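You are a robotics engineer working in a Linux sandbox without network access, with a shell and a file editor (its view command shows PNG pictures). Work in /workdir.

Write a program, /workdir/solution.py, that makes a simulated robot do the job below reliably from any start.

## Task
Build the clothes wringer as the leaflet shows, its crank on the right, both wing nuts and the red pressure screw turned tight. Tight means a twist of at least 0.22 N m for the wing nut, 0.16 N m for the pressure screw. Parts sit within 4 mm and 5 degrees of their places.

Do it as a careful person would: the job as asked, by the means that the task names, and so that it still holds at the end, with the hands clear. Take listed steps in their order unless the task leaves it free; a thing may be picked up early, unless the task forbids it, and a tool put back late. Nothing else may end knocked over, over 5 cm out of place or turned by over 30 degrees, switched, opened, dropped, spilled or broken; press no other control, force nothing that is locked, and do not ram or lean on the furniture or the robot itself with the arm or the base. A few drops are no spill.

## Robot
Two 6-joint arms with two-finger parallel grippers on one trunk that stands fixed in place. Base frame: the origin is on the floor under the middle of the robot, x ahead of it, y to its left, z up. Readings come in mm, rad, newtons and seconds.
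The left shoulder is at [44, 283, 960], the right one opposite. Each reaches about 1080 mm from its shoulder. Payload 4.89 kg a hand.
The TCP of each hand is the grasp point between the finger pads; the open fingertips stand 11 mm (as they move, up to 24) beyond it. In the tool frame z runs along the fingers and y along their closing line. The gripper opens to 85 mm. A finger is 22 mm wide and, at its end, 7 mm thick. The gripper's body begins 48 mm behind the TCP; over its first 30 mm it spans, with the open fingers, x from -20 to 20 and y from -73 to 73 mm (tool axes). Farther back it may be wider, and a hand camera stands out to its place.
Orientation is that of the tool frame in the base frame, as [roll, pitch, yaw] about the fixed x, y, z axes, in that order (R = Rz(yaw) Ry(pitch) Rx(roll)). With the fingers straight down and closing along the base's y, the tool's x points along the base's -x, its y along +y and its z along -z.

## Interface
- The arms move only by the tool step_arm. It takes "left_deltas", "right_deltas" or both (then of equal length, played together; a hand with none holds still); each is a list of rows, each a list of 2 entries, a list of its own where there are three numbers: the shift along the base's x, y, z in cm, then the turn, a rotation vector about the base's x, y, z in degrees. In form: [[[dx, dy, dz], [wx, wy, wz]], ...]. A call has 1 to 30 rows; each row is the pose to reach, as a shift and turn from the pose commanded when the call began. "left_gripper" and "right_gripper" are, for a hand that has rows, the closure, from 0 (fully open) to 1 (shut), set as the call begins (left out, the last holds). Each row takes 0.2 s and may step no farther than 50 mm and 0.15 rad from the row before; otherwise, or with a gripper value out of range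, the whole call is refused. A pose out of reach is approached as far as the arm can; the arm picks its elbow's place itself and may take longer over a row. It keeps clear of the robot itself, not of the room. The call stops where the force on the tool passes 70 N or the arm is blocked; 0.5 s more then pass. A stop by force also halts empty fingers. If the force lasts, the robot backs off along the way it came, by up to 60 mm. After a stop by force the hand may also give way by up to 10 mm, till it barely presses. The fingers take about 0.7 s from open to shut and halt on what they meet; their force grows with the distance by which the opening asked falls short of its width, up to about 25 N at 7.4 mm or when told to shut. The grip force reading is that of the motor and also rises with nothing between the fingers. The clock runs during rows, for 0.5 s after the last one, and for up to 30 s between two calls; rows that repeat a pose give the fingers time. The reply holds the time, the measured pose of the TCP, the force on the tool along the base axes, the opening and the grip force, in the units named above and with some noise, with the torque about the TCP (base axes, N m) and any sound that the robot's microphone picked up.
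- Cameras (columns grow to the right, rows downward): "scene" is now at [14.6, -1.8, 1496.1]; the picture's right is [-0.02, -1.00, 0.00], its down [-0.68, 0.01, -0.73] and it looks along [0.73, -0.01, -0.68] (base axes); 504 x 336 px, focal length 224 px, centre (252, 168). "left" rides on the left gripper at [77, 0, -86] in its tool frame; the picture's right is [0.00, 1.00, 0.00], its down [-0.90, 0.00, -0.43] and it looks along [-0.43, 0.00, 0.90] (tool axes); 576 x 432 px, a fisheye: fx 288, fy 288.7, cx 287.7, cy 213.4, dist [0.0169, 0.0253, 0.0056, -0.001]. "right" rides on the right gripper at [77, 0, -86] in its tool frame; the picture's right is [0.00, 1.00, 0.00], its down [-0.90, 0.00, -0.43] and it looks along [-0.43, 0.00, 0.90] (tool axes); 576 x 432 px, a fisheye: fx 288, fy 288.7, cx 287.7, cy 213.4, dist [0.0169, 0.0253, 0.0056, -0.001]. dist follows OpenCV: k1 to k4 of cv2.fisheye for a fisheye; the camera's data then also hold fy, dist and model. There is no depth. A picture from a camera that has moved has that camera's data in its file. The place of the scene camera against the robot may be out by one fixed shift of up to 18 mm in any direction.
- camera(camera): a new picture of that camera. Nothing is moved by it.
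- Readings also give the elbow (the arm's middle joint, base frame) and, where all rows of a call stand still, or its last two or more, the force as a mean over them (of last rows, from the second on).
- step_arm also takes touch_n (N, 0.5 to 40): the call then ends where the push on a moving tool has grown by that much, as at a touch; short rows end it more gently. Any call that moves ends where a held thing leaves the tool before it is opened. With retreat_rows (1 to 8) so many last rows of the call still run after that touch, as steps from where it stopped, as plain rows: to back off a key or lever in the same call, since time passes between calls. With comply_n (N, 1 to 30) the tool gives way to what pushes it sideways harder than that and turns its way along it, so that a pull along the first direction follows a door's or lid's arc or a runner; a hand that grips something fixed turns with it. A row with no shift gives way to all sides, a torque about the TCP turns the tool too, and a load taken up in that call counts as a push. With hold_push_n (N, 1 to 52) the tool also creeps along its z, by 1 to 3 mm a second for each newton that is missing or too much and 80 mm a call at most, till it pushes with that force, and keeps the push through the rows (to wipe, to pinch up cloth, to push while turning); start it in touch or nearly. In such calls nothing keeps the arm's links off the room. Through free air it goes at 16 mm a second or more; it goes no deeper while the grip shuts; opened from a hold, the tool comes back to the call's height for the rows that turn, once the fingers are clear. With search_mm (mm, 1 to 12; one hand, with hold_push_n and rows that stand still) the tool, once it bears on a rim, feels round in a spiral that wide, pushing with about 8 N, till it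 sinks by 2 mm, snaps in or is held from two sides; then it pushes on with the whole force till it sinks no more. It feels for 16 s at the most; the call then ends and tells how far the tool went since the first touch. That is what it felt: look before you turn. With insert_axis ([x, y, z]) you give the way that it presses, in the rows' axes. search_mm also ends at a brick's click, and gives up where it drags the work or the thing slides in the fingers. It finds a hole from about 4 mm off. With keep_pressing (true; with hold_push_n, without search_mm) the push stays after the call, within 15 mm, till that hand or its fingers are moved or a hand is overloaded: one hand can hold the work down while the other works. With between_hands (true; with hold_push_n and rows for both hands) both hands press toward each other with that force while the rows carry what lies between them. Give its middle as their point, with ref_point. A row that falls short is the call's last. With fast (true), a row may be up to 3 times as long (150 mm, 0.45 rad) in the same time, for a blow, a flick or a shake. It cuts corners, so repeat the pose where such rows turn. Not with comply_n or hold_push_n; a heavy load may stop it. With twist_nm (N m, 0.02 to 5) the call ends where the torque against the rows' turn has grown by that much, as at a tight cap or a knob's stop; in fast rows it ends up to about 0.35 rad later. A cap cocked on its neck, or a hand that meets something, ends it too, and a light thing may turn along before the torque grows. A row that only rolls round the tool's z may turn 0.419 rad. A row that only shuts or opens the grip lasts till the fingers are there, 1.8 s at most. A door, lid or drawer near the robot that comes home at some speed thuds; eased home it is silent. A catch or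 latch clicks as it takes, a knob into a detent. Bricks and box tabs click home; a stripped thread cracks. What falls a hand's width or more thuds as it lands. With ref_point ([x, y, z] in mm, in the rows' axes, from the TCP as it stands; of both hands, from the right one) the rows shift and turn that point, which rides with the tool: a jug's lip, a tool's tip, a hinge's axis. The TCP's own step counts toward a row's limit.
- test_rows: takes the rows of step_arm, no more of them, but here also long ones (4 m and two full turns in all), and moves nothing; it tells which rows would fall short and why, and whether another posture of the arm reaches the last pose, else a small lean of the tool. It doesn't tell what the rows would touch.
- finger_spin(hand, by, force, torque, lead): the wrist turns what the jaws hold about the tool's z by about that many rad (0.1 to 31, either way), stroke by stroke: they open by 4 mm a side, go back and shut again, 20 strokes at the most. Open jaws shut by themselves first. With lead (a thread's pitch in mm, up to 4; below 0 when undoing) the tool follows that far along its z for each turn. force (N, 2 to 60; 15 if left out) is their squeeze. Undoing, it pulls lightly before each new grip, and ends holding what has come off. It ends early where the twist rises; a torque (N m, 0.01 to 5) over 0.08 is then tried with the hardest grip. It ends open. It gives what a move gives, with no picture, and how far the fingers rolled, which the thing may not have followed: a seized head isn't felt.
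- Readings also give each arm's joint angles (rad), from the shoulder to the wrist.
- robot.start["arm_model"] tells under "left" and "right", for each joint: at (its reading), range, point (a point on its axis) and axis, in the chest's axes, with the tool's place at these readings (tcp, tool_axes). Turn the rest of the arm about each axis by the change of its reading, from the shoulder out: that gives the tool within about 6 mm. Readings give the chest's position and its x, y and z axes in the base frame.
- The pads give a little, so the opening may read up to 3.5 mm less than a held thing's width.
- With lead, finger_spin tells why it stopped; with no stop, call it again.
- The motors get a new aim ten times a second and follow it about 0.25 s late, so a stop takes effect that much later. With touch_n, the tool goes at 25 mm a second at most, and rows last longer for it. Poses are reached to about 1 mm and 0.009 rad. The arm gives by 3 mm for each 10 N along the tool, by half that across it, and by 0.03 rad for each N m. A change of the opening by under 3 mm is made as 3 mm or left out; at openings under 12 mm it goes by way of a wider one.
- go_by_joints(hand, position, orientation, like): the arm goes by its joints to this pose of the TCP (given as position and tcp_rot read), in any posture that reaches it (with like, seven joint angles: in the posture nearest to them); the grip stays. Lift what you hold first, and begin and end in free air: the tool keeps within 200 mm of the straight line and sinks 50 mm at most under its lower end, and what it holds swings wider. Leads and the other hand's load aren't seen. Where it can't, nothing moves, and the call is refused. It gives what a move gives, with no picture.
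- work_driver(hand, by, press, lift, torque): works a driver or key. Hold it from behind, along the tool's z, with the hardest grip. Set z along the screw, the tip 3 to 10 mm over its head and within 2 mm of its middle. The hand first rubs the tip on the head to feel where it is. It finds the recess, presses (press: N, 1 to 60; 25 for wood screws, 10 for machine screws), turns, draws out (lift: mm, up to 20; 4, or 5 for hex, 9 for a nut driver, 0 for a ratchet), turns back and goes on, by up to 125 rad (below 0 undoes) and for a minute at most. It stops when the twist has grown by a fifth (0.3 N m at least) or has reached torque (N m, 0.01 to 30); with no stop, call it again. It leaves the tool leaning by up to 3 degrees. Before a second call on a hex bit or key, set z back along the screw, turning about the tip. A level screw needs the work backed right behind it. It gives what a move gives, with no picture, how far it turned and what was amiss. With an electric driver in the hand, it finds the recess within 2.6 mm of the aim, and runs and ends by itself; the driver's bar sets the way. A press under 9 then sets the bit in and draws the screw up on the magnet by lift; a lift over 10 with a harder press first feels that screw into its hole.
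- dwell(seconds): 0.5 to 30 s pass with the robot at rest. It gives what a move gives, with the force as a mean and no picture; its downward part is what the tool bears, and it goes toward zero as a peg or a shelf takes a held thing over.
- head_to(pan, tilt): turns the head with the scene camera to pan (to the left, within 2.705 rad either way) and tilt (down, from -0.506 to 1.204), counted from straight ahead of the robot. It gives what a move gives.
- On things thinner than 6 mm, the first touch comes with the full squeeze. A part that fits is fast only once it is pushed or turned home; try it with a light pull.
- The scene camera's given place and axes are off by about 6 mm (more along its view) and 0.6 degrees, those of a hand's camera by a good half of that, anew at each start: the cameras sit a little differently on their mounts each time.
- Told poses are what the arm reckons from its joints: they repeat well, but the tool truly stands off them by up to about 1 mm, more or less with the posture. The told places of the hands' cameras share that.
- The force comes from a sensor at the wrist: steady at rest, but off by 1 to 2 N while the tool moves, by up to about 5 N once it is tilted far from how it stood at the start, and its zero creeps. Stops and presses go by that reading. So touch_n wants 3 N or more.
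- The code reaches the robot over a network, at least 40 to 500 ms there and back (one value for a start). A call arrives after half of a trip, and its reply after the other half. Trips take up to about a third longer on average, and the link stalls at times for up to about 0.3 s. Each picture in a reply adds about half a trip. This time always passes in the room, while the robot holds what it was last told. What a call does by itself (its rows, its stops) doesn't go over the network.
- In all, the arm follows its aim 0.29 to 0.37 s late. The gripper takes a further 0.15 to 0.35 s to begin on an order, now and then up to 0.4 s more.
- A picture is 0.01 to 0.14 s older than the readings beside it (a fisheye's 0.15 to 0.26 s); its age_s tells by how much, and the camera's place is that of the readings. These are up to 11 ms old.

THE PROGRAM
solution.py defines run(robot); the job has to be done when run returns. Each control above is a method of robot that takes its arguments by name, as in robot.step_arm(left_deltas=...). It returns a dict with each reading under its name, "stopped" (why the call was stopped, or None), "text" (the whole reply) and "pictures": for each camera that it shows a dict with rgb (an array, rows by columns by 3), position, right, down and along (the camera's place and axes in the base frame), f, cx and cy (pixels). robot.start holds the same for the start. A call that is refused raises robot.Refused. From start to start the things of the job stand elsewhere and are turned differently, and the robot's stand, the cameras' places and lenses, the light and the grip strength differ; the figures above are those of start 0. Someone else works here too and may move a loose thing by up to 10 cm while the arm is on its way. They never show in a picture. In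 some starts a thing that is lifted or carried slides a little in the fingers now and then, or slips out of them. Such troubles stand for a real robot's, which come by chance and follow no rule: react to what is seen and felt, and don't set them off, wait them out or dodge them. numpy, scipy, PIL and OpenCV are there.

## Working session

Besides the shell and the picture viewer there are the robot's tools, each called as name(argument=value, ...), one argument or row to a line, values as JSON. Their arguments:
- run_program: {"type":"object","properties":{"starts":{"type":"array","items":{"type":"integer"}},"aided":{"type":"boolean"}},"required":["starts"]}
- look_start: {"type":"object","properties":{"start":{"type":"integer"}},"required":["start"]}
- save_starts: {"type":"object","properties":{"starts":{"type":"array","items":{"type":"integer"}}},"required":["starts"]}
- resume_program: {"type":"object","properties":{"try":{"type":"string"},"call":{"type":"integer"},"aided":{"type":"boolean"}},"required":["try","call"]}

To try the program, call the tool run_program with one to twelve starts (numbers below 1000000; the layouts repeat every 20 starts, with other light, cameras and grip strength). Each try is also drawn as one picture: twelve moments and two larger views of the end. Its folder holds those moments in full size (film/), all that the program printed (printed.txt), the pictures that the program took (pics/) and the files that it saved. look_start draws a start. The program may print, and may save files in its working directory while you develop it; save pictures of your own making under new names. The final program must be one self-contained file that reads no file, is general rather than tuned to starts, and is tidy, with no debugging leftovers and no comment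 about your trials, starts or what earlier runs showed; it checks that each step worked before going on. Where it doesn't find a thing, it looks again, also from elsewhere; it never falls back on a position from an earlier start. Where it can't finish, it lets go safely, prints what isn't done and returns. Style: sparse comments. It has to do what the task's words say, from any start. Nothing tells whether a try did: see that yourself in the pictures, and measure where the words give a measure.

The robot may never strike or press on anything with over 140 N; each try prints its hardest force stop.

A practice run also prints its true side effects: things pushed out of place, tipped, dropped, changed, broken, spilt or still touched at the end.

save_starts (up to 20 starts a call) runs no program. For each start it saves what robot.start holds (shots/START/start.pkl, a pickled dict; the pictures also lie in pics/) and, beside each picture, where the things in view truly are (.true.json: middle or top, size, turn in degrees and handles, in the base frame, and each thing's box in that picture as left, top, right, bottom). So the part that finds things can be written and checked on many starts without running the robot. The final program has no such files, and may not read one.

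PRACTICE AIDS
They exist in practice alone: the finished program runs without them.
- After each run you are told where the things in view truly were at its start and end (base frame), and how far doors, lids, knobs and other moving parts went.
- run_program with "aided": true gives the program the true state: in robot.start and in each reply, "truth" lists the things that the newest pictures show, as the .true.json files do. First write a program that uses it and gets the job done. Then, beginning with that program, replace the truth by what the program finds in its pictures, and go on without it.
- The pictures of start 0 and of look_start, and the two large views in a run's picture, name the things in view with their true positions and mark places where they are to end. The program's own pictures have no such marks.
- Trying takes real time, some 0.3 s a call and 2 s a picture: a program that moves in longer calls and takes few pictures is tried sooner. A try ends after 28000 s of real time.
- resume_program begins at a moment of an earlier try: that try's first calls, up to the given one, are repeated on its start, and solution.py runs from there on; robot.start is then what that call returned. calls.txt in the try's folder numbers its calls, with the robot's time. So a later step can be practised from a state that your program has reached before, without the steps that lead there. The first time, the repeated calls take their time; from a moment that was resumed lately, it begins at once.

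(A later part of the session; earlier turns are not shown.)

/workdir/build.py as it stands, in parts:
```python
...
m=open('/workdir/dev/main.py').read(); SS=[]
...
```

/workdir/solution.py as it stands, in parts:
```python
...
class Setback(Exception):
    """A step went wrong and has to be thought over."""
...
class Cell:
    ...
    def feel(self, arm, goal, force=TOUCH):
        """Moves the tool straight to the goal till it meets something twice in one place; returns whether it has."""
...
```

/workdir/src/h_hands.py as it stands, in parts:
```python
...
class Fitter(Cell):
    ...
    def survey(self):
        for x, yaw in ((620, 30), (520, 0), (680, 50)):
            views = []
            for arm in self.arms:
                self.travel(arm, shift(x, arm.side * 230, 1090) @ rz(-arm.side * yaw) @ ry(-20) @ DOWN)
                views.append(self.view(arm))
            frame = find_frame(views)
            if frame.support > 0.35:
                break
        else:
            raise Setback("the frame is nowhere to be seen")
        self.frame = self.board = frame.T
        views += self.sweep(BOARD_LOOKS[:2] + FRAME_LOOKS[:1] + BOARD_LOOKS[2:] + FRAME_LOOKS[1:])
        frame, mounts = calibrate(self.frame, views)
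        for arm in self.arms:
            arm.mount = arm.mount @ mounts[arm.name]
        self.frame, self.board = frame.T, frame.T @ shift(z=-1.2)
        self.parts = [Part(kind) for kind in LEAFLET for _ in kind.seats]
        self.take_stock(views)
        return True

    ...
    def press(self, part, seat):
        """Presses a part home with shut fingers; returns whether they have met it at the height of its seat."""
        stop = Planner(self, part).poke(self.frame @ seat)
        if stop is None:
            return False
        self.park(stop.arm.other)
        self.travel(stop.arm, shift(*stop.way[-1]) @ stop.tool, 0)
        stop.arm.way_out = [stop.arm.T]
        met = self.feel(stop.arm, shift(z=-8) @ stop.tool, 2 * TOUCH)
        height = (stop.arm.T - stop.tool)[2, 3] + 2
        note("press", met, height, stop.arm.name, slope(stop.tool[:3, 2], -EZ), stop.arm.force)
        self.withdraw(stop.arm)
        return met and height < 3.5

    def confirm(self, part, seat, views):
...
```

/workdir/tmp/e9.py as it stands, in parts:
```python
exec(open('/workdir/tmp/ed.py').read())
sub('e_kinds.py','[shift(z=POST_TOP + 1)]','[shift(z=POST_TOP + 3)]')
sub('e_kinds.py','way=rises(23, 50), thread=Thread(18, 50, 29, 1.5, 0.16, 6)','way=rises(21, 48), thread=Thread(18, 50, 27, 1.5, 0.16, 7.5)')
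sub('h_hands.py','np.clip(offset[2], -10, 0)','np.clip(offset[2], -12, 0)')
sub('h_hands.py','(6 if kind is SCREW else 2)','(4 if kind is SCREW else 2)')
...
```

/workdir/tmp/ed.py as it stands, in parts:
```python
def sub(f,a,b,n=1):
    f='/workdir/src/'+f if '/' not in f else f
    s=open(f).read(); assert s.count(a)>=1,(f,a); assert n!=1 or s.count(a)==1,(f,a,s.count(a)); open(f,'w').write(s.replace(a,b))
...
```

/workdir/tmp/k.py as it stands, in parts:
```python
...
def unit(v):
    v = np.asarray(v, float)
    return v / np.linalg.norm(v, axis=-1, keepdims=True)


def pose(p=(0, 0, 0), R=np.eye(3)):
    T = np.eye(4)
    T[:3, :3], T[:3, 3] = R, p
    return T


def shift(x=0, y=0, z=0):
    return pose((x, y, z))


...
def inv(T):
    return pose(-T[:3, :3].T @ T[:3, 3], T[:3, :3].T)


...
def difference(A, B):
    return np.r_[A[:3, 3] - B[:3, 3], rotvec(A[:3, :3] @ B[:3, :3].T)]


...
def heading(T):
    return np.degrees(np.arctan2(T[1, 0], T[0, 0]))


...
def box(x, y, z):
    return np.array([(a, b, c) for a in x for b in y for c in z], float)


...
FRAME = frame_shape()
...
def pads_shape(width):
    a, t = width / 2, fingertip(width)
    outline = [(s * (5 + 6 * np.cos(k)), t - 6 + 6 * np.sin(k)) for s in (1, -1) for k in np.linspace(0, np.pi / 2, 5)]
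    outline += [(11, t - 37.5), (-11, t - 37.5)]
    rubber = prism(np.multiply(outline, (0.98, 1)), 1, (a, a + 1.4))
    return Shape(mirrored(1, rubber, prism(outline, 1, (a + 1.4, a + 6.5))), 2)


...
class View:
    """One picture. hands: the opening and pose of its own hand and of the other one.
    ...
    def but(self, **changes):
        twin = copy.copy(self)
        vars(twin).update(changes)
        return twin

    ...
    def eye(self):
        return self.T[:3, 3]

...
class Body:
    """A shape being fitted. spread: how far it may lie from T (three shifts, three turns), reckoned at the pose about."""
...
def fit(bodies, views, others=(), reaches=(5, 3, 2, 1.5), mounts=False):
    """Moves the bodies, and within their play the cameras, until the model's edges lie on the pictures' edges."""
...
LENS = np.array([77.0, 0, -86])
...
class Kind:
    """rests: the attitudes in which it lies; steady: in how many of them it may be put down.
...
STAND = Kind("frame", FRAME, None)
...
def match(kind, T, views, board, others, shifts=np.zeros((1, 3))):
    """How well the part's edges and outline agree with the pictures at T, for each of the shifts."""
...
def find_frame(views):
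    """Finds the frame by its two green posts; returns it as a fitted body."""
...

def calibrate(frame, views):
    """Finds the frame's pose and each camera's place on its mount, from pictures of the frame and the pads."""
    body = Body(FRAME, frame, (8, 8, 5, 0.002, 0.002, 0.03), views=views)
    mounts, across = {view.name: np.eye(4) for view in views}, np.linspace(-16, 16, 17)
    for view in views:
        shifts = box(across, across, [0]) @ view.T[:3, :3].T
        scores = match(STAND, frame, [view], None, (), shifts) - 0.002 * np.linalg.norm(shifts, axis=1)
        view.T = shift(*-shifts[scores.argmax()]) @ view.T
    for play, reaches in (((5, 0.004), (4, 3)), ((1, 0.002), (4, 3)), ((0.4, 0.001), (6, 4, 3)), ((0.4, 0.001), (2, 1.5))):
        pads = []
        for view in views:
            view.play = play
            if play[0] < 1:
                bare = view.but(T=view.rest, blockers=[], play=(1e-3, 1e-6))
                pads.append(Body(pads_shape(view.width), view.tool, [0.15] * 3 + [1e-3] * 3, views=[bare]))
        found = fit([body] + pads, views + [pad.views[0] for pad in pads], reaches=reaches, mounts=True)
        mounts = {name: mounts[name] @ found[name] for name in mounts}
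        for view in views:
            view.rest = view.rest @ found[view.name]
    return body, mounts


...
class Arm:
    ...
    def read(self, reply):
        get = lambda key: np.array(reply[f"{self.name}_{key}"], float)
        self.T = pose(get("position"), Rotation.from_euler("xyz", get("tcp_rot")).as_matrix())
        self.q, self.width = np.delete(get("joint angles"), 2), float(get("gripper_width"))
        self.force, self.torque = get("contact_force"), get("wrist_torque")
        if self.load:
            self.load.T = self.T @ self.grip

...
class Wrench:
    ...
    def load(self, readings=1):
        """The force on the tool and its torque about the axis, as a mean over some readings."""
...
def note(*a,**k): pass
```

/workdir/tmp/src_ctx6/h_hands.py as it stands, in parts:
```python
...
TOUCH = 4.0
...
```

View /workdir/tmp/a.png

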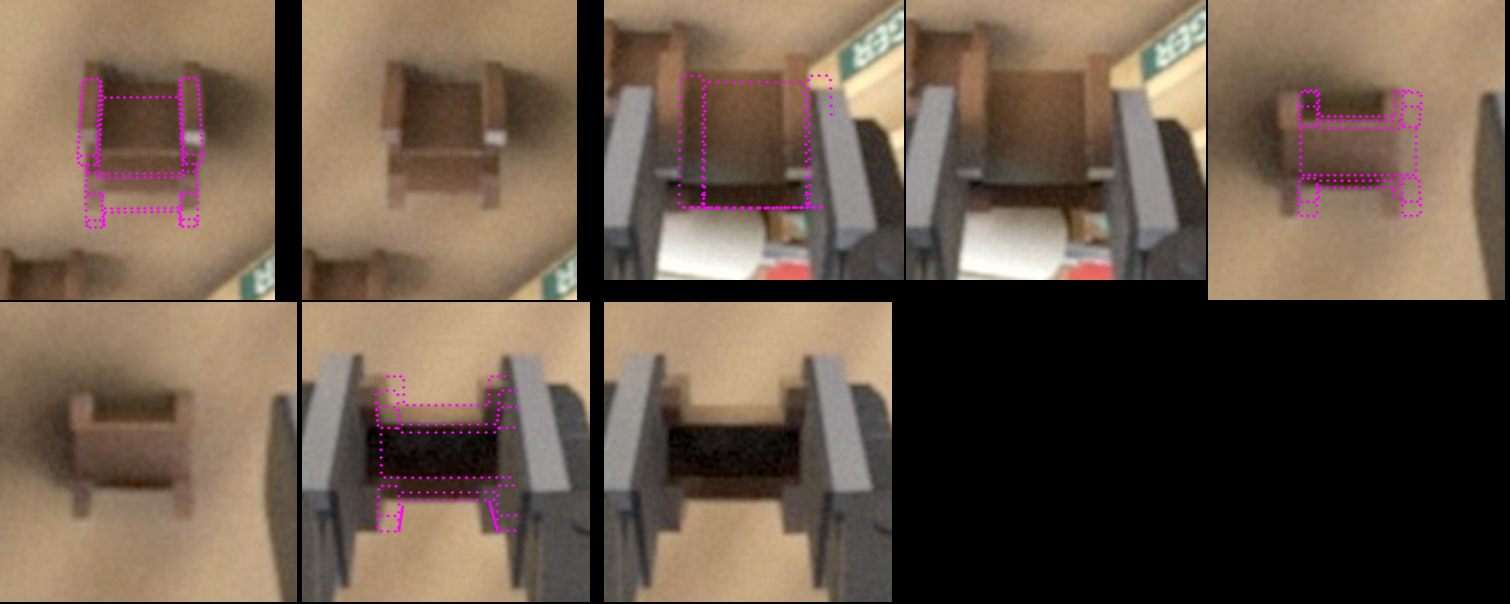

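```bash
cd /workdir; export OMP_NUM_THREADS=1 OPENBLAS_NUM_THREADS=1; cat > tmp/z1.py <<'E'
import sys,pickle,glob; sys.path[:0]=['/workdir/dev','/workdir/tmp']
from k import *
for r in sorted(glob.glob('/workdir/runs/02[3-5]_*')):
    try: S=pickle.load(open(r+'/states.pkl','rb'))[0]
    except Exception as e: continue
    print(r[-11:],*[np.round(difference(m,np.eye(4))*[1,1,1,57.3,57.3,57.3],1) for m in S['mounts']],np.round(S['frame'][:3,3],1),round(heading(S['frame']),1))
E
python3 tmp/z1.py; head -30 runs/025_start50/log.txt | cut -c1-200; cat dev/pics.py
```

```text
023_start41 [-0.8 -0.7  3.6  0.1  0.1 -0.2] [-1.   1.7 -2.5  0.2 -0.2  0.2] [932.2  13.2 750. ] 0.6
023_start42 [ 3.4  0.3 -3.9  0.2 -0.2 -0.1] [ 0.3  1.2  0.5 -0.   0.2  0.1] [785.7  91.7 750.5] -0.9
023_start44 [-1.5  2.7 -2.3  0.1 -0.2 -0.1] [ 3.6  0.9  7.   0.1 -0.2  0.4] [947.9 -57.2 750.6] 0.2
023_start45 [-2.8  1.5 -3.3 -0.1  0.1 -0.1] [-1.1  4.7 -3.1 -0.1 -0.4  0.3] [ 985.1 -138.5  750.1] -1.4
023_start46 [-2.7  0.3 -4.2 -0.2 -0.1 -0.3] [ 1.2  2.9 -2.9  0.2  0.2  0.2] [841.5 -10.6 750. ] 0.7
023_start47 [ 1.2  0.1  1.2 -0.   0.1 -0.5] [ 2.2  2.2  0.9  0.1 -0.2  0.2] [931.6 113.1 750.9] -0.8
023_start48 [-1.7 -0.7 -2.4  0.1  0.1  0.2] [ 1.2  3.9  3.6 -0.3 -0.1 -0.1] [949.6  54.4 750.8] 0.1
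023_start50 [-2.2 -4.9  0.  -0.3  0.5 -0.3] [-2.   0.4 -2.4  0.3  0.1  0.2] [936.7 105.4 751.9] 0.9
023_start51 [-2.9  0.9 -3.8  0.2 -0.2 -0.1] [-1.6  5.9 -4.3  0.2  0.   0.1] [935.8  39.7 750.2] -0.1
023_start57 [-2.8  0.7 -0.7 -0.2  0.4  0.1] [-0.1  4.3  5.1 -0.1  0.2  0.1] [839.7 -71.9 750.5] -0.1
023_start59 [-3.2  1.1  2.5 -0.   0.  -0.2] [-1.8 -2.2 -2.   0.2 -0.  -0. ] [935.4  -9.2 751.1] 0.1
024_start42 [ 3.4  0.3 -3.9  0.2 -0.2 -0. ] [ 0.4  1.   0.1 -0.1  0.2  0.2] [785.6  91.8 750.8] -0.9
024_start43 [-1.2 -0.2 -0.5  0.2 -0.1  0.2] [ 0.6 -0.4  3.8  0.2 -0.1  0.1] [835.3  40.6 750.3] 0.0
024_start44 [-1.5  2.7 -2.4  0.2 -0.2 -0.1] [ 3.3  0.9  7.1  0.1 -0.1  0.4] [947.7 -57.2 750.4] 0.3
024_start45 [-3.1  1.4 -3.3 -0.1  0.2 -0.1] [-1.2  4.7 -3.1 -0.2 -0.3  0.3] [ 985.2 -138.5  750.2] -1.4
024_start46 [-2.8  0.4 -4.1 -0.1 -0.1 -0.2] [ 1.   2.8 -3.   0.2  0.3  0.2] [841.2 -10.7 749.7] 0.7
024_start47 [ 1.3 -0.   1.1 -0.   0.  -0.4] [ 2.4  1.8  0.8 -0.  -0.2  0.1] [931.9 113.1 750.9] -0.9
024_start49 [-4.4  0.2 -1.7 -0.1 -0.2 -0. ] [-2.5  3.1 -1.7 -0.3 -0.3  0.1] [789.5  11.7 750.8] -0.0
024_start50 [ 1.  -1.7  4.1  0.2  0.1 -0.2] [-2.1  0.5 -2.3  0.4  0.2  0.1] [936.8 105.9 750.1] 0.9
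024_start53 [-0.3 -0.4  4.8 -0.1 -0.3 -0.3] [ 1.9 -3.9 -0.9  0.2  0.3 -0.1] [890.1   6.8 750.5] -0.3
024_start56 [-2.9 -0.9 -2.1 -0.3 -0.  -0.1] [-0.8 -1.4 -2.2  0.1 -0.5  0. ] [830.9  11.2 750.2] -0.1
024_start57 [-2.7  0.7 -0.8 -0.1  0.4  0.2] [ 0.   4.2  5.1 -0.1  0.2  0.1] [839.9 -71.9 750.4] -0.1
024_start59 [-3.2  1.1  2.4 -0.   0.  -0.2] [-2.3 -1.9 -1.6  0.3  0.   0. ] [935.4  -9.4 751. ] 0.1
025_start44 [-1.3  2.7 -2.3  0.2 -0.2 -0.1] [ 3.4  0.9  7.1  0.1 -0.1  0.4] [947.8 -57.3 750.4] 0.2
025_start47 [ 1.3  0.1  1.1  0.   0.  -0.4] [ 2.4  2.   1.   0.1 -0.2  0.1] [931.2 113.1 750.7] -0.8
025_start50 [-1.9 -4.9  0.1 -0.3  0.4 -0.1] [-2.   0.4 -2.5  0.3  0.1  0.2] [936.2 105.5 752. ] 0.9
025_start56 [-2.9 -0.7 -2.2 -0.3 -0.  -0.1] [-0.7 -1.3 -2.6  0.1 -0.5  0. ] [830.9  11.2 750.5] -0.1
26 49s === trial 0
30 86s close feed board 1.47 (0.7 0.6) (-121.5 -399.1 1.2) 14.12
30 86s plan feed board seat (3.0 right 35.2)
32 92s pregrasp 0.73 186.18 (0.6 -0.8 -0.0 -0.4 -0.4 -0.3) #0
38 101s grip 12.00 10.50 (-0.7 1.5 -0.3)
40 103s measure 0.61 132.45 (-0.8 -0.8 0.2 0.1 -0.0 -0.3) (0.7 0.7 0.9) #1
41 104s plan feed board seat (1.2 right 35.4)
45 114s measure 0.53 315.60 (-1.5 -0.5 -0.6 -0.7 0.9 -0.3) (0.2 0.4 0.4) 0.55 394.02 (0.8 -0.7 -1.2 0.0 -0.0 -0.1) #2
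45 114s frame 0.51 1401.65 (0.8 -0.6 -1.3 0.0 0.1 -0.1)
45 114s no room
46 117s plan feed board hand (2.4 right 30.1)
51 127s measure 0.42 368.15 (0.4 -0.2 1.2 -0.0 -0.6 0.4) (0.2 0.5 0.6) #3
57 137s grip 24.00 23 (1.1 3.0 6.0)
61 140s measure 0.47 336.20 (0.2 1.1 0.3 -0.6 0.3 -0.2) (0.7 0.5 0.4) #4
63 146s plan feed board seat (0.1 left 62.5)
67 153s measure 0.49 422.65 (-0.1 0.1 -0.5 0.3 0.1 0.3) (0.5 0.3 0.3) 0.50 445.81 (1.1 0.1 0.5 -0.0 -0.0 -0.1) #5
67 153s frame 0.45 1500.78 (-0.4 0.4 -0.3 -0.1 -0.1 0.0)
73 162s measure 0.53 594.59 (1.1 -0.3 -0.4 1.0 0.3 0.2) (0.5 0.3 0.3) 0.52 567.62 (1.5 0.9 0.1 -0.0 -0.0 -0.0) #6
80 172s   leg (0.1 0.4 20.5) (2.7 -0.1 0.4)
81 173s   leg (-0.1 -0.2 20.5) (0.8 -1.0 1.1)
82 174s   leg (0.0 -0.1 20.4) (0.9 -0.8 1.0)
82 174s descend 18.16
87 179s measure 0.57 686.23 (0.1 0.1 1.3 0.7 -0.4 0.1) (0.5 0.3 0.3) 0.52 556.57 (1.9 1.1 0.8 -0.0 0.0 -0.1) #7
91 186s   leg (0.5 0.2 15.6) (-0.3 0.2 -0.8)
92 188s   leg (0.5 0.1 1.1) (-0.1 0.4 2.0)
92 188s descend 0.06
97 192s confirm 0.46 639.74 (2.3 1.3) (-0.2 -1.2 2.0 -0.5 1.2 0.3) #8
99 192s TRUTH before (-46 1 855)/0/0 0
103 208s press False -0.97 left 14.83 (1.3 1.9 8.9)
106 209s TRUTH after (-46 1 855)/0/0 0
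# views from a run's saved pictures (tool pose from the camera's told pose)
import sys,json,glob; sys.path[:0]=['/workdir/dev']
from ds import *
CAM=pose(LENS,np.c_[[0,1,0],unit([-0.9,0,-0.43]),unit([-0.43,0,0.9])])
def pic_view(run,k,mounts=None,width=85):
    f=glob.glob(f'/workdir/runs/{run}/pics/{k:03d}_*.png')[0]; p=json.load(open(f[:-3]+'json')); p['rgb']=cv2.imread(f)[...,::-1]; name=f[:-4].split('_')[-1]
    T=pose(p['position'],np.c_[p['right'],p['down'],p['along']])@inv(CAM)
    return View(p,name,np.eye(4) if mounts is None else mounts[name],[(width,T)])
```

```bash
cd /workdir; export OMP_NUM_THREADS=1 OPENBLAS_NUM_THREADS=1; cat src/b_shapes.py | sed -n 85,142p; head -32 runs/025_start50/calls.txt | cut -c1-150; ls runs/025_start50/pics | head -20; cat dev/ds.py | head -20; cat runs/025_start50/pics/$(ls runs/025_start50/pics | grep json | sed -n 6p)
```

```text
                  box((-195, -165), (-125, -95), (0, 40))], 4)


FRAME = frame_shape()
FIXTURES = fixtures_shape()
BOARD = Shape([box((BOARD_FRONT, 105), (-390, 390), (-BOARD_THICKNESS, 0))], 8)
TABLE = Shape([box((-290, 600), (-1100, 700), (-70, -BOARD_THICKNESS))], 2000)
KEEP_OUT = Shape([box((112, 600), (-1100, -60), (-10, 135)), box((175, 600), (-1100, 500), (-10, 275))], 2000)
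LAYER = Shape([box((-280, 130), (-480, 480), (-BOARD_THICKNESS, 30))], 2000)
TRUNK = Shape([box((-300, 50), (-90, 90), (0, 1600)), box((-300, 190), (-520, 520), (0, 860))], 2000)


def fingertip(width):
    """How far beyond the TCP the fingertips stand at this opening."""
    return np.sqrt(57.5 ** 2 - (width / 2 - 5.7) ** 2) - 33


def pads_shape(width):
    a, t = width / 2, fingertip(width)
    outline = [(s * (5 + 6 * np.cos(k)), t - 6 + 6 * np.sin(k)) for s in (1, -1) for k in np.linspace(0, np.pi / 2, 5)]
    outline += [(11, t - 37.5), (-11, t - 37.5)]
    rubber = prism(np.multiply(outline, (0.98, 1)), 1, (a, a + 1.4))
    return Shape(mirrored(1, rubber, prism(outline, 1, (a + 1.4, a + 6.5))), 2)


@lru_cache(None)
def hand_shape(width):
    """What a hand hides from a camera."""
    a, t = width / 2, fingertip(width)
    finger = [box((-12, 12), (a - 0.5, a + 7.5), (t - 38, t + 1)),
              prism([(a + 6, t - 6), (a + 12, t - 7), (a + 16, t - 36), (a + 6, t - 38)], 0, (-9, 9)),
              prism([(a, t - 44), (a + 8, t - 37), (a + 33, t - 45), (70, -75), (62, -95), (6, -80)], 0, (-21, 21))]
    return Shape(mirrored(1, *finger) + [box((-22, 22), (-30, 30), (-100, -47)),
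                                         rod(2, [(-300, 39), (-98, 39)], sides=8)], 2000)


def beads(a, b, radius, spacing=1.0):
    count = int(np.linalg.norm(np.subtract(a, b)) / (radius * spacing)) + 2
    return np.c_[np.linspace(a, b, count), np.full(count, radius)]


@lru_cache(None)
def hand_spheres(width):
    a, t = width / 2, fingertip(width)
    swing = np.arcsin(np.clip((a - 5.7) / 57.5, -1, 1))
    knuckle = (30.6 + 31.7 * np.cos(0.6 - swing), -83 + 31.7 * np.sin(0.6 - swing))
    finger = [beads((x, a + 3.25, t - start), (x, a + 3.25, t - 34), 3.25, 1.7)
              for x, start in ((-7.6, 5), (-2.7, 3.25), (2.7, 3.25), (7.6, 5))]
    finger += [beads((x, a + 7.5, t - 11), (x, a + 10, t - 36), 4, 1.6) for x in (-4, 4)]
    for x in (-1, 0, 1):
        finger += [beads((8 * x, a + 7, t - 44), (13 * x, 12.7, -77), 7, 1.5),
                   beads((8 * x, a + 25, t - 50), (13 * x, *knuckle), 7.5, 1.5),
                   beads((8 * x, a + 12, t - 44), (8 * x, a + 18, t - 46), 7)[1:2]]
    finger = np.vstack(finger)
    ring = [(25 * np.cos(k), 25 * np.sin(k), -113, 15) for k in np.arange(8) * np.pi / 4]
    palm = [(x, y, z, 12) for x in (-9, 9) for y, z in ((-12, -60), (0, -59), (12, -60), (-32, -82), (32, -82))]
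    camera = [(82, 0, -97, 19), (58, 0, -111, 12), (-37, 0, -92, 20), (-37, 0, -106, 20), (0, 0, -85, 24)]
    return np.vstack([finger, finger * (1, -1, 1, 1), ring, palm, camera, beads((0, 0, -135), (0, 0, -262), 41, 0.7)])
1 2.2 s step_arm
2 2.3 s camera
3 4.7 s step_arm
4 4.8 s camera
5 8.3 s step_arm
6 10.9 s step_arm
7 11.0 s camera
8 14.5 s step_arm
9 14.6 s camera
10 18.3 s step_arm
11 18.4 s camera
12 22.7 s step_arm
13 22.8 s camera
14 25.9 s step_arm
15 26.0 s camera
16 29.7 s step_arm
17 33.3 s step_arm
18 33.4 s camera
19 36.9 s step_arm
20 37.0 s camera
21 40.9 s step_arm
22 41.0 s camera
23 45.1 s step_arm
24 45.2 s camera
25 48.7 s step_arm
26 48.8 s camera
27 81.9 s step_arm
28 82.0 s camera
29 85.9 s step_arm
30 86.0 s camera
31 92.0 s step_arm
32 92.1 s camera
000_left.json
000_left.png
000_right.json
000_right.png
000_scene.json
000_scene.png
002_left.json
002_left.png
004_right.json
004_right.png
008_left.json
008_left.png
011_left.json
011_left.png
013_left.json
013_left.png
016_left.json
016_left.png
018_left.json
018_left.png
import sys,pickle,glob; sys.path[:0]=['/workdir/tmp','/workdir/dev','/workdir']
from k import *
np.set_printoptions(precision=2,suppress=True,linewidth=170)
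def data(n):
    f=sorted(glob.glob(f'/workdir/runs/01[12]_start{n}/data.pkl'))[-1]
    D=pickle.load(open(f,'rb'))
    for d in D: d['picture']['rgb']=cv2.imdecode(d['picture']['rgb'],1)
    return D
def view_of(d,M=None):
    v=View(d['picture'],d['name'],np.eye(4) if M is None else M[d['name']],[d['hands'][k][::-1] for k in sorted(d['hands'],key=lambda k:k!=d['name'])])
    v.d=d
    return v
def truth_of(D,name):
    out=[]
    for d in D:
        for t in d['truth']:
            if t['name']==name and t not in out: out.append(t)
    return out
def frame_truth(D):
    t=truth_of(D,'wringer frame')[0]; return shift(*t['centre'][:2],749)@rz(t['yaw']+90)
{"position": [760.5, 382.1, 1051.2], "right": [0.6589, 0.7125, 0.2411], "down": [0.6198, -0.6959, 0.3628], "along": [0.4263, -0.0896, -0.9002], "f": 288.0, "cx": 287.7, "cy": 213.4, "fy": 288.7, "dist": [0.0169, 0.0253, 0.0056, -0.001], "model": "fisheye", "age_s": 0.205}
```

```bash
cd /workdir; export OMP_NUM_THREADS=1 OPENBLAS_NUM_THREADS=1; cat > tmp/z2.py <<'E'
# survey views of a run, for calibration tests
import sys,json,glob,time; sys.path[:0]=['/workdir/dev','/workdir/tmp']
from ds import *
CAM=pose(LENS,np.c_[[0,1,0],unit([-0.9,0,-0.43]),unit([-0.43,0,0.9])])
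def survey_views(run):
    fs=[f for f in sorted(glob.glob(f'/workdir/runs/{run}/pics/*.png')) if '/000_' not in f][:12]; out=[]
    for f,w in zip(fs,[85.3,85.3]+[85.3,85.3,50,85.3,20]*2):
        p=json.load(open(f[:-3]+'json')); p['rgb']=cv2.imread(f)[...,::-1]; name=f[:-4].split('_')[-1]
        T=pose(p['position'],np.c_[p['right'],p['down'],p['along']])@inv(CAM); T[:3,:3]=Rotation.from_matrix(T[:3,:3]).as_matrix()
        out.append(View(p,name,np.eye(4),[(w,T)]))
    return out
D=lambda m:np.round(difference(m,np.eye(4))*[1,1,1,57.3,57.3,57.3],1)
if __name__=='__main__':
  for run in sys.argv[1:]:
    V=survey_views(run); print([v.name[0] for v in V])
    for name in('left','right'):
        vs=[v for v in V if v.name==name]; g=np.arange(-9,9.1,1); sh=box(g,g,np.arange(-12,12.1,1.5)); tot=0; t=time.time()
        for v in vs:
            bare=v.but(blockers=[]); K=Kind('pads',pads_shape(v.width),None)
            tot=tot+match(K,v.tool,[bare],None,(),-sh@v.T[:3,:3].T)/len(vs)
        for _ in range(4):
            k=tot.argmax(); print(name,sh[k],round(tot[k],3),end=' | '); tot[np.linalg.norm((sh-sh[k])*[1,1,0.5],axis=1)<2.6]=-1
        print('%.1f'%(time.time()-t))
E
python3 tmp/z2.py 025_start50 024_start50 025_start44 023_start51
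```

```text
['l', 'r', 'l', 'l', 'l', 'l', 'l', 'r', 'r', 'r', 'r', 'r']
left [ 2.  -2.   4.5] 0.455 | left [2. 0. 0.] 0.316 | left [ 1.  -4.   7.5] 0.303 | left [ 2. -6. 12.] 0.269 | 0.4
right [-2.  0. -3.] 0.464 | right [-2.  -2.   1.5] 0.34 | right [-2.   2.  -7.5] 0.327 | right [-2. -4.  6.] 0.269 | 0.4
['l', 'r', 'l', 'l', 'l', 'l', 'l', 'r', 'r', 'r', 'r', 'r']
left [ 2.  -2.   4.5] 0.458 | left [2. 0. 0.] 0.324 | left [ 1.  -4.   7.5] 0.304 | left [ 2. -6. 12.] 0.27 | 0.4
right [-2.  0. -3.] 0.461 | right [-2.  -2.   1.5] 0.338 | right [-2.   2.  -7.5] 0.326 | right [-2. -4.  6.] 0.269 | 0.4
['l', 'r', 'l', 'l', 'l', 'l', 'l', 'r', 'r', 'r', 'r', 'r']
left [-2.  3. -3.] 0.442 | left [-2.   1.   1.5] 0.345 | left [-2.   5.  -7.5] 0.32 | left [-2. -1.  6.] 0.268 | 0.3
right [3.  1.  7.5] 0.444 | right [3. 3. 3.] 0.306 | right [ 2.  -1.  10.5] 0.276 | right [ 0.  2. 12.] 0.243 | 0.3
['l', 'r', 'l', 'l', 'l', 'l', 'l', 'r', 'r', 'r', 'r', 'r']
left [-3.  0. -3.] 0.466 | left [-3.   2.  -7.5] 0.326 | left [-3.  -2.   1.5] 0.313 | left [ -3.   4. -12.] 0.266 | 0.3
right [-1.   5.  -4.5] 0.467 | right [-1.  3.  0.] 0.342 | right [-1.  7. -9.] 0.336 | right [-1.   0.   4.5] 0.274 | 0.3
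```

```bash
cd /workdir; export OMP_NUM_THREADS=1 OPENBLAS_NUM_THREADS=1; cat tmp/ed.py; cp -r src tmp/src_ctx9; cat > tmp/e1.py <<'E'
exec(open('/workdir/tmp/ed.py').read())
s=open('src/e_search.py').read(); i=s.index('def calibrate(frame, views):')
s=s[:i]+'''def mount_by_pads(views):
    """Roughly how far a hand's camera sits off its told place, from where its pictures show the pads."""
    shifts = box(np.arange(-11, 12), np.arange(-11, 12), np.arange(-15, 16, 1.5))
    scores = sum(match(Kind("pads", pads_shape(view.width), None), view.tool, [view.but(blockers=[])], None, (),
                       -shifts @ view.T[:3, :3].T) for view in views)
    return shift(*shifts[scores.argmax()])


def calibrate(frame, views):
    """Finds the frame's pose and each camera's place on its mount, from pictures of the frame and the pads."""
    body, across = Body(FRAME, frame, (8, 8, 5, 0.002, 0.002, 0.03), views=views), np.linspace(-16, 16, 17)
    mounts = {name: mount_by_pads([view for view in views if view.name == name]) for name in ("left", "right")}
    for view in views:
        view.T = view.rest = view.rest @ mounts[view.name]
        shifts = box(across, across, [0]) @ view.T[:3, :3].T
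        scores = match(STAND, frame, [view], None, (), shifts) - 0.002 * np.linalg.norm(shifts, axis=1)
        view.T = shift(*-shifts[scores.argmax()]) @ view.T
    for play, reaches in (((5, 0.004), (4, 3)), ((1, 0.002), (4, 3)), ((0.4, 0.001), (4, 3)), ((0.4, 0.001), (2, 1.5))):
        pads = []
        for view in views:
            view.play = play
            bare = view.but(T=view.rest, blockers=[], play=(1e-3, 1e-6))
            pads.append(Body(pads_shape(view.width), view.tool, [0.15] * 3 + [1e-3] * 3, views=[bare]))
        found = fit([body] + pads, views + [pad.views[0] for pad in pads], reaches=reaches, mounts=True)
        mounts = {name: mounts[name] @ found[name] for name in mounts}
        for view in views:
            view.rest = view.rest @ found[view.name]
    note("calibrated", body.support, [pad.support for pad in pads])
    return body, mounts
'''
open('src/e_search.py','w').write(s)
E
python3 tmp/e1.py; ./mk.sh; cat > tmp/z3.py <<'E'
import sys; sys.path[:0]=['/workdir/tmp']
from z2 import *
import k
for r in sys.argv[1:]:
    r=r.split('/')[-1]; V=survey_views(r); S=pickle.load(open(f'/workdir/runs/{r}/states.pkl','rb'))[0]; t=time.time(); N=[]
    k.note=lambda *a,**kw:N.append(a)
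    F=find_frame(V[:2]); b,m=calibrate(F.T,V)
    print(r,'%.2f %.2f'%(F.support,b.support),'pads %.2f %.2f'%(min(N[-1][2]),max(N[-1][2])),D(inv(S['frame'])@b.T)[[0,1,2,5]],*[D(inv(a)@m[n]) for n,a in zip(('left','right'),S['mounts'])],'%.0fs'%(time.time()-t),flush=True)
E
(python3 tmp/z3.py runs/023_* runs/025_start50 > tmp/o1.txt &  python3 tmp/z3.py runs/024_* > tmp/o2.txt; wait); cat tmp/o1.txt tmp/o2.txt
```

```text
def sub(f,a,b,n=1):
    f='/workdir/src/'+f if '/' not in f else f
    s=open(f).read(); assert s.count(a)>=1,(f,a); assert n!=1 or s.count(a)==1,(f,a,s.count(a)); open(f,'w').write(s.replace(a,b))
def between(f,a,b,new):
    f='/workdir/src/'+f if '/' not in f else f
    s=open(f).read(); i=s.index(a); j=s.index(b,i) if b else len(s); open(f,'w').write(s[:i]+new+s[j:])
023_start41 0.58 0.55 pads 0.56 0.80 [-0.1  0.1  0.3 -0. ] [ 0.3 -0.4  0.1 -0.1 -0.   0. ] [ 0.3 -0.5 -0.9 -0.1 -0.   0. ] 8s
023_start42 0.56 0.54 pads 0.61 0.77 [ 0.5  0.2 -0.1  0. ] [ 0.2  0.   0.6 -0.  -0.   0. ] [ 0.3 -0.1  0.5 -0.1  0.  -0.1] 8s
023_start44 0.55 0.55 pads 0.64 0.76 [-0.   0.3 -0.1  0.1] [-0.2 -0.   0.1  0.   0.1 -0.1] [-0.7  0.1  0.2 -0.   0.1 -0.1] 9s
023_start45 0.27 0.25 pads 0.07 0.77 [-20.1   1.5  -2.3 -11.3] [ 0.1  1.3 -0.3  1.  -0.1  0. ] [-0.7  0.3 -0.5  0.3  0.4 -0.5] 8s
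023_start46 0.56 0.58 pads 0.69 0.76 [-0.   0.1 -0.1  0. ] [ 0.1 -0.   0.3  0.  -0.  -0. ] [ 0.3  0.3 -0.2  0.  -0.  -0. ] 7s
023_start47 0.54 0.55 pads 0.53 0.77 [-0.   0.1 -0.3 -0. ] [0.1 0.  0.6 0.  0.  0. ] [ 0.6  0.3  0.3  0.  -0.1 -0.1] 7s
023_start48 0.53 0.53 pads 0.54 0.78 [ 0.2  0.1  0.  -0. ] [-0.1  0.1  0.3  0.   0.   0. ] [ 0.   0.8  0.6  0.   0.  -0.1] 8s
023_start50 0.54 0.52 pads 0.59 0.74 [ 0.6  0.6 -1.2 -0. ] [ 3.3  2.8  4.4  0.4 -0.3  0. ] [-0.1 -0.3 -0.1 -0.1  0.1 -0.1] 8s
023_start51 0.54 0.54 pads 0.61 0.75 [ 0.3  0.2 -0.1  0. ] [ 0.2 -0.1  0.4  0.   0.  -0. ] [ 0.8 -1.4 -0.2 -0.2 -0.1 -0.1] 8s
023_start57 0.59 0.59 pads 0.57 0.80 [ 0.   0.1 -0.2  0.1] [-0.3 -0.3  0.1  0.   0.1 -0.1] [-0.7 -0.4  0.2 -0.1  0.1 -0.1] 8s
023_start59 0.54 0.51 pads 0.58 0.78 [ 0.2 -0.1 -0.6 -0. ] [ 0.  -0.2  0.8  0.  -0.   0. ] [ 0.2  1.   1.   0.1 -0.  -0. ] 7s
025_start50 0.53 0.52 pads 0.60 0.74 [ 0.7  0.6 -1.5  0. ] [ 3.   2.7  4.3  0.4 -0.3 -0.1] [-0.2 -0.2  0.  -0.1  0.1 -0.1] 7s
024_start42 0.56 0.54 pads 0.63 0.76 [ 0.4  0.1 -0.1  0. ] [ 0.2 -0.1  0.6 -0.  -0.   0. ] [ 0.2  0.   0.8 -0.   0.1 -0.1] 8s
024_start43 0.56 0.57 pads 0.61 0.82 [ 0.7  0.1  0.  -0. ] [ 0.4  0.2  0.6  0.  -0.  -0. ] [ 0.3 -0.5  0.1 -0.   0.   0. ] 8s
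024_start44 0.56 0.55 pads 0.64 0.75 [0.4 0.  0.3 0. ] [ 0.  -0.2  0.1 -0.1 -0.   0. ] [-0.3  0.2  0.1  0.   0.  -0. ] 8s
024_start45 0.27 0.23 pads 0.04 0.77 [-27.9  -0.3   2.9 -13.2] [ 0.8 -0.   0.3  0.3 -0.4  0.2] [-0.6  0.3 -0.5  0.2  0.3 -0.5] 8s
024_start46 0.55 0.58 pads 0.69 0.76 [ 0.1  0.1  0.1 -0. ] [ 0.1 -0.1  0.3 -0.  -0.   0. ] [ 0.5  0.4 -0.2  0.  -0.  -0. ] 7s
024_start47 0.55 0.54 pads 0.52 0.77 [-0.   0.1 -0.3 -0. ] [ 0.1  0.1  0.7  0.  -0.  -0. ] [ 0.4  0.7  0.3  0.1 -0.  -0. ] 8s
024_start49 0.58 0.57 pads 0.64 0.77 [ 0.3 -0.1 -0.1 -0. ] [-0.3  0.2  0.4  0.   0.  -0. ] [-0.4 -0.6  0.4 -0.1  0.1 -0. ] 8s
024_start50 0.54 0.53 pads 0.60 0.74 [0.3 0.2 0.2 0. ] [ 0.1 -0.3  0.2 -0.   0.  -0. ] [-0.  -0.2 -0.2 -0.1  0.  -0. ] 8s
024_start53 0.52 0.54 pads 0.50 0.77 [ 0.1 -0.  -0.1 -0. ] [-0.  -0.2  0.3 -0.   0.   0. ] [ 0.3  0.2  0.1  0.  -0.   0. ] 8s
024_start56 0.55 0.57 pads 0.49 0.73 [-0.   0.1  0.3 -0. ] [ 0.  -0.1  0.4 -0.  -0.   0. ] [ 0.6  0.3 -0.5  0.  -0.1 -0. ] 7s
024_start57 0.59 0.58 pads 0.59 0.80 [0.2 0.1 0.1 0. ] [-0.3 -0.2  0.1 -0.   0.  -0. ] [-0.6 -0.3  0.1 -0.   0.1 -0. ] 7s
024_start59 0.54 0.52 pads 0.59 0.77 [-0.2  0.1 -0.7 -0. ] [-0.1 -0.   0.9  0.1  0.   0. ] [ 0.6  0.7  0.6  0.1 -0.  -0. ] 7s
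```

```bash
cd /workdir; export OMP_NUM_THREADS=1 OPENBLAS_NUM_THREADS=1; cat > tmp/e2.py <<'E'
exec(open('/workdir/tmp/ed.py').read())
sub('h_hands.py','''        frame, mounts = calibrate(self.frame, views)
''','''        frame, mounts = calibrate(self.frame, views)
        if frame.support < 0.35:
            raise Setback("the pictures of the frame do not agree")
''')
sub('h_hands.py','''        met = self.feel(stop.arm, shift(z=-8) @ stop.tool, 2 * TOUCH)
''','''        self.feel(stop.arm, shift(z=-10) @ stop.tool, 2 * TOUCH)
''')
sub('h_hands.py','''note("press", met, height,''','''note("press", height,''')
sub('h_hands.py','''        return met and height < 3.5
''','''        return abs(height) < 3.5
''')
E
python3 tmp/e2.py; ./mk.sh; python3 -c "import ast;ast.parse(open('solution.py').read())"
```

```text
(no output)
```

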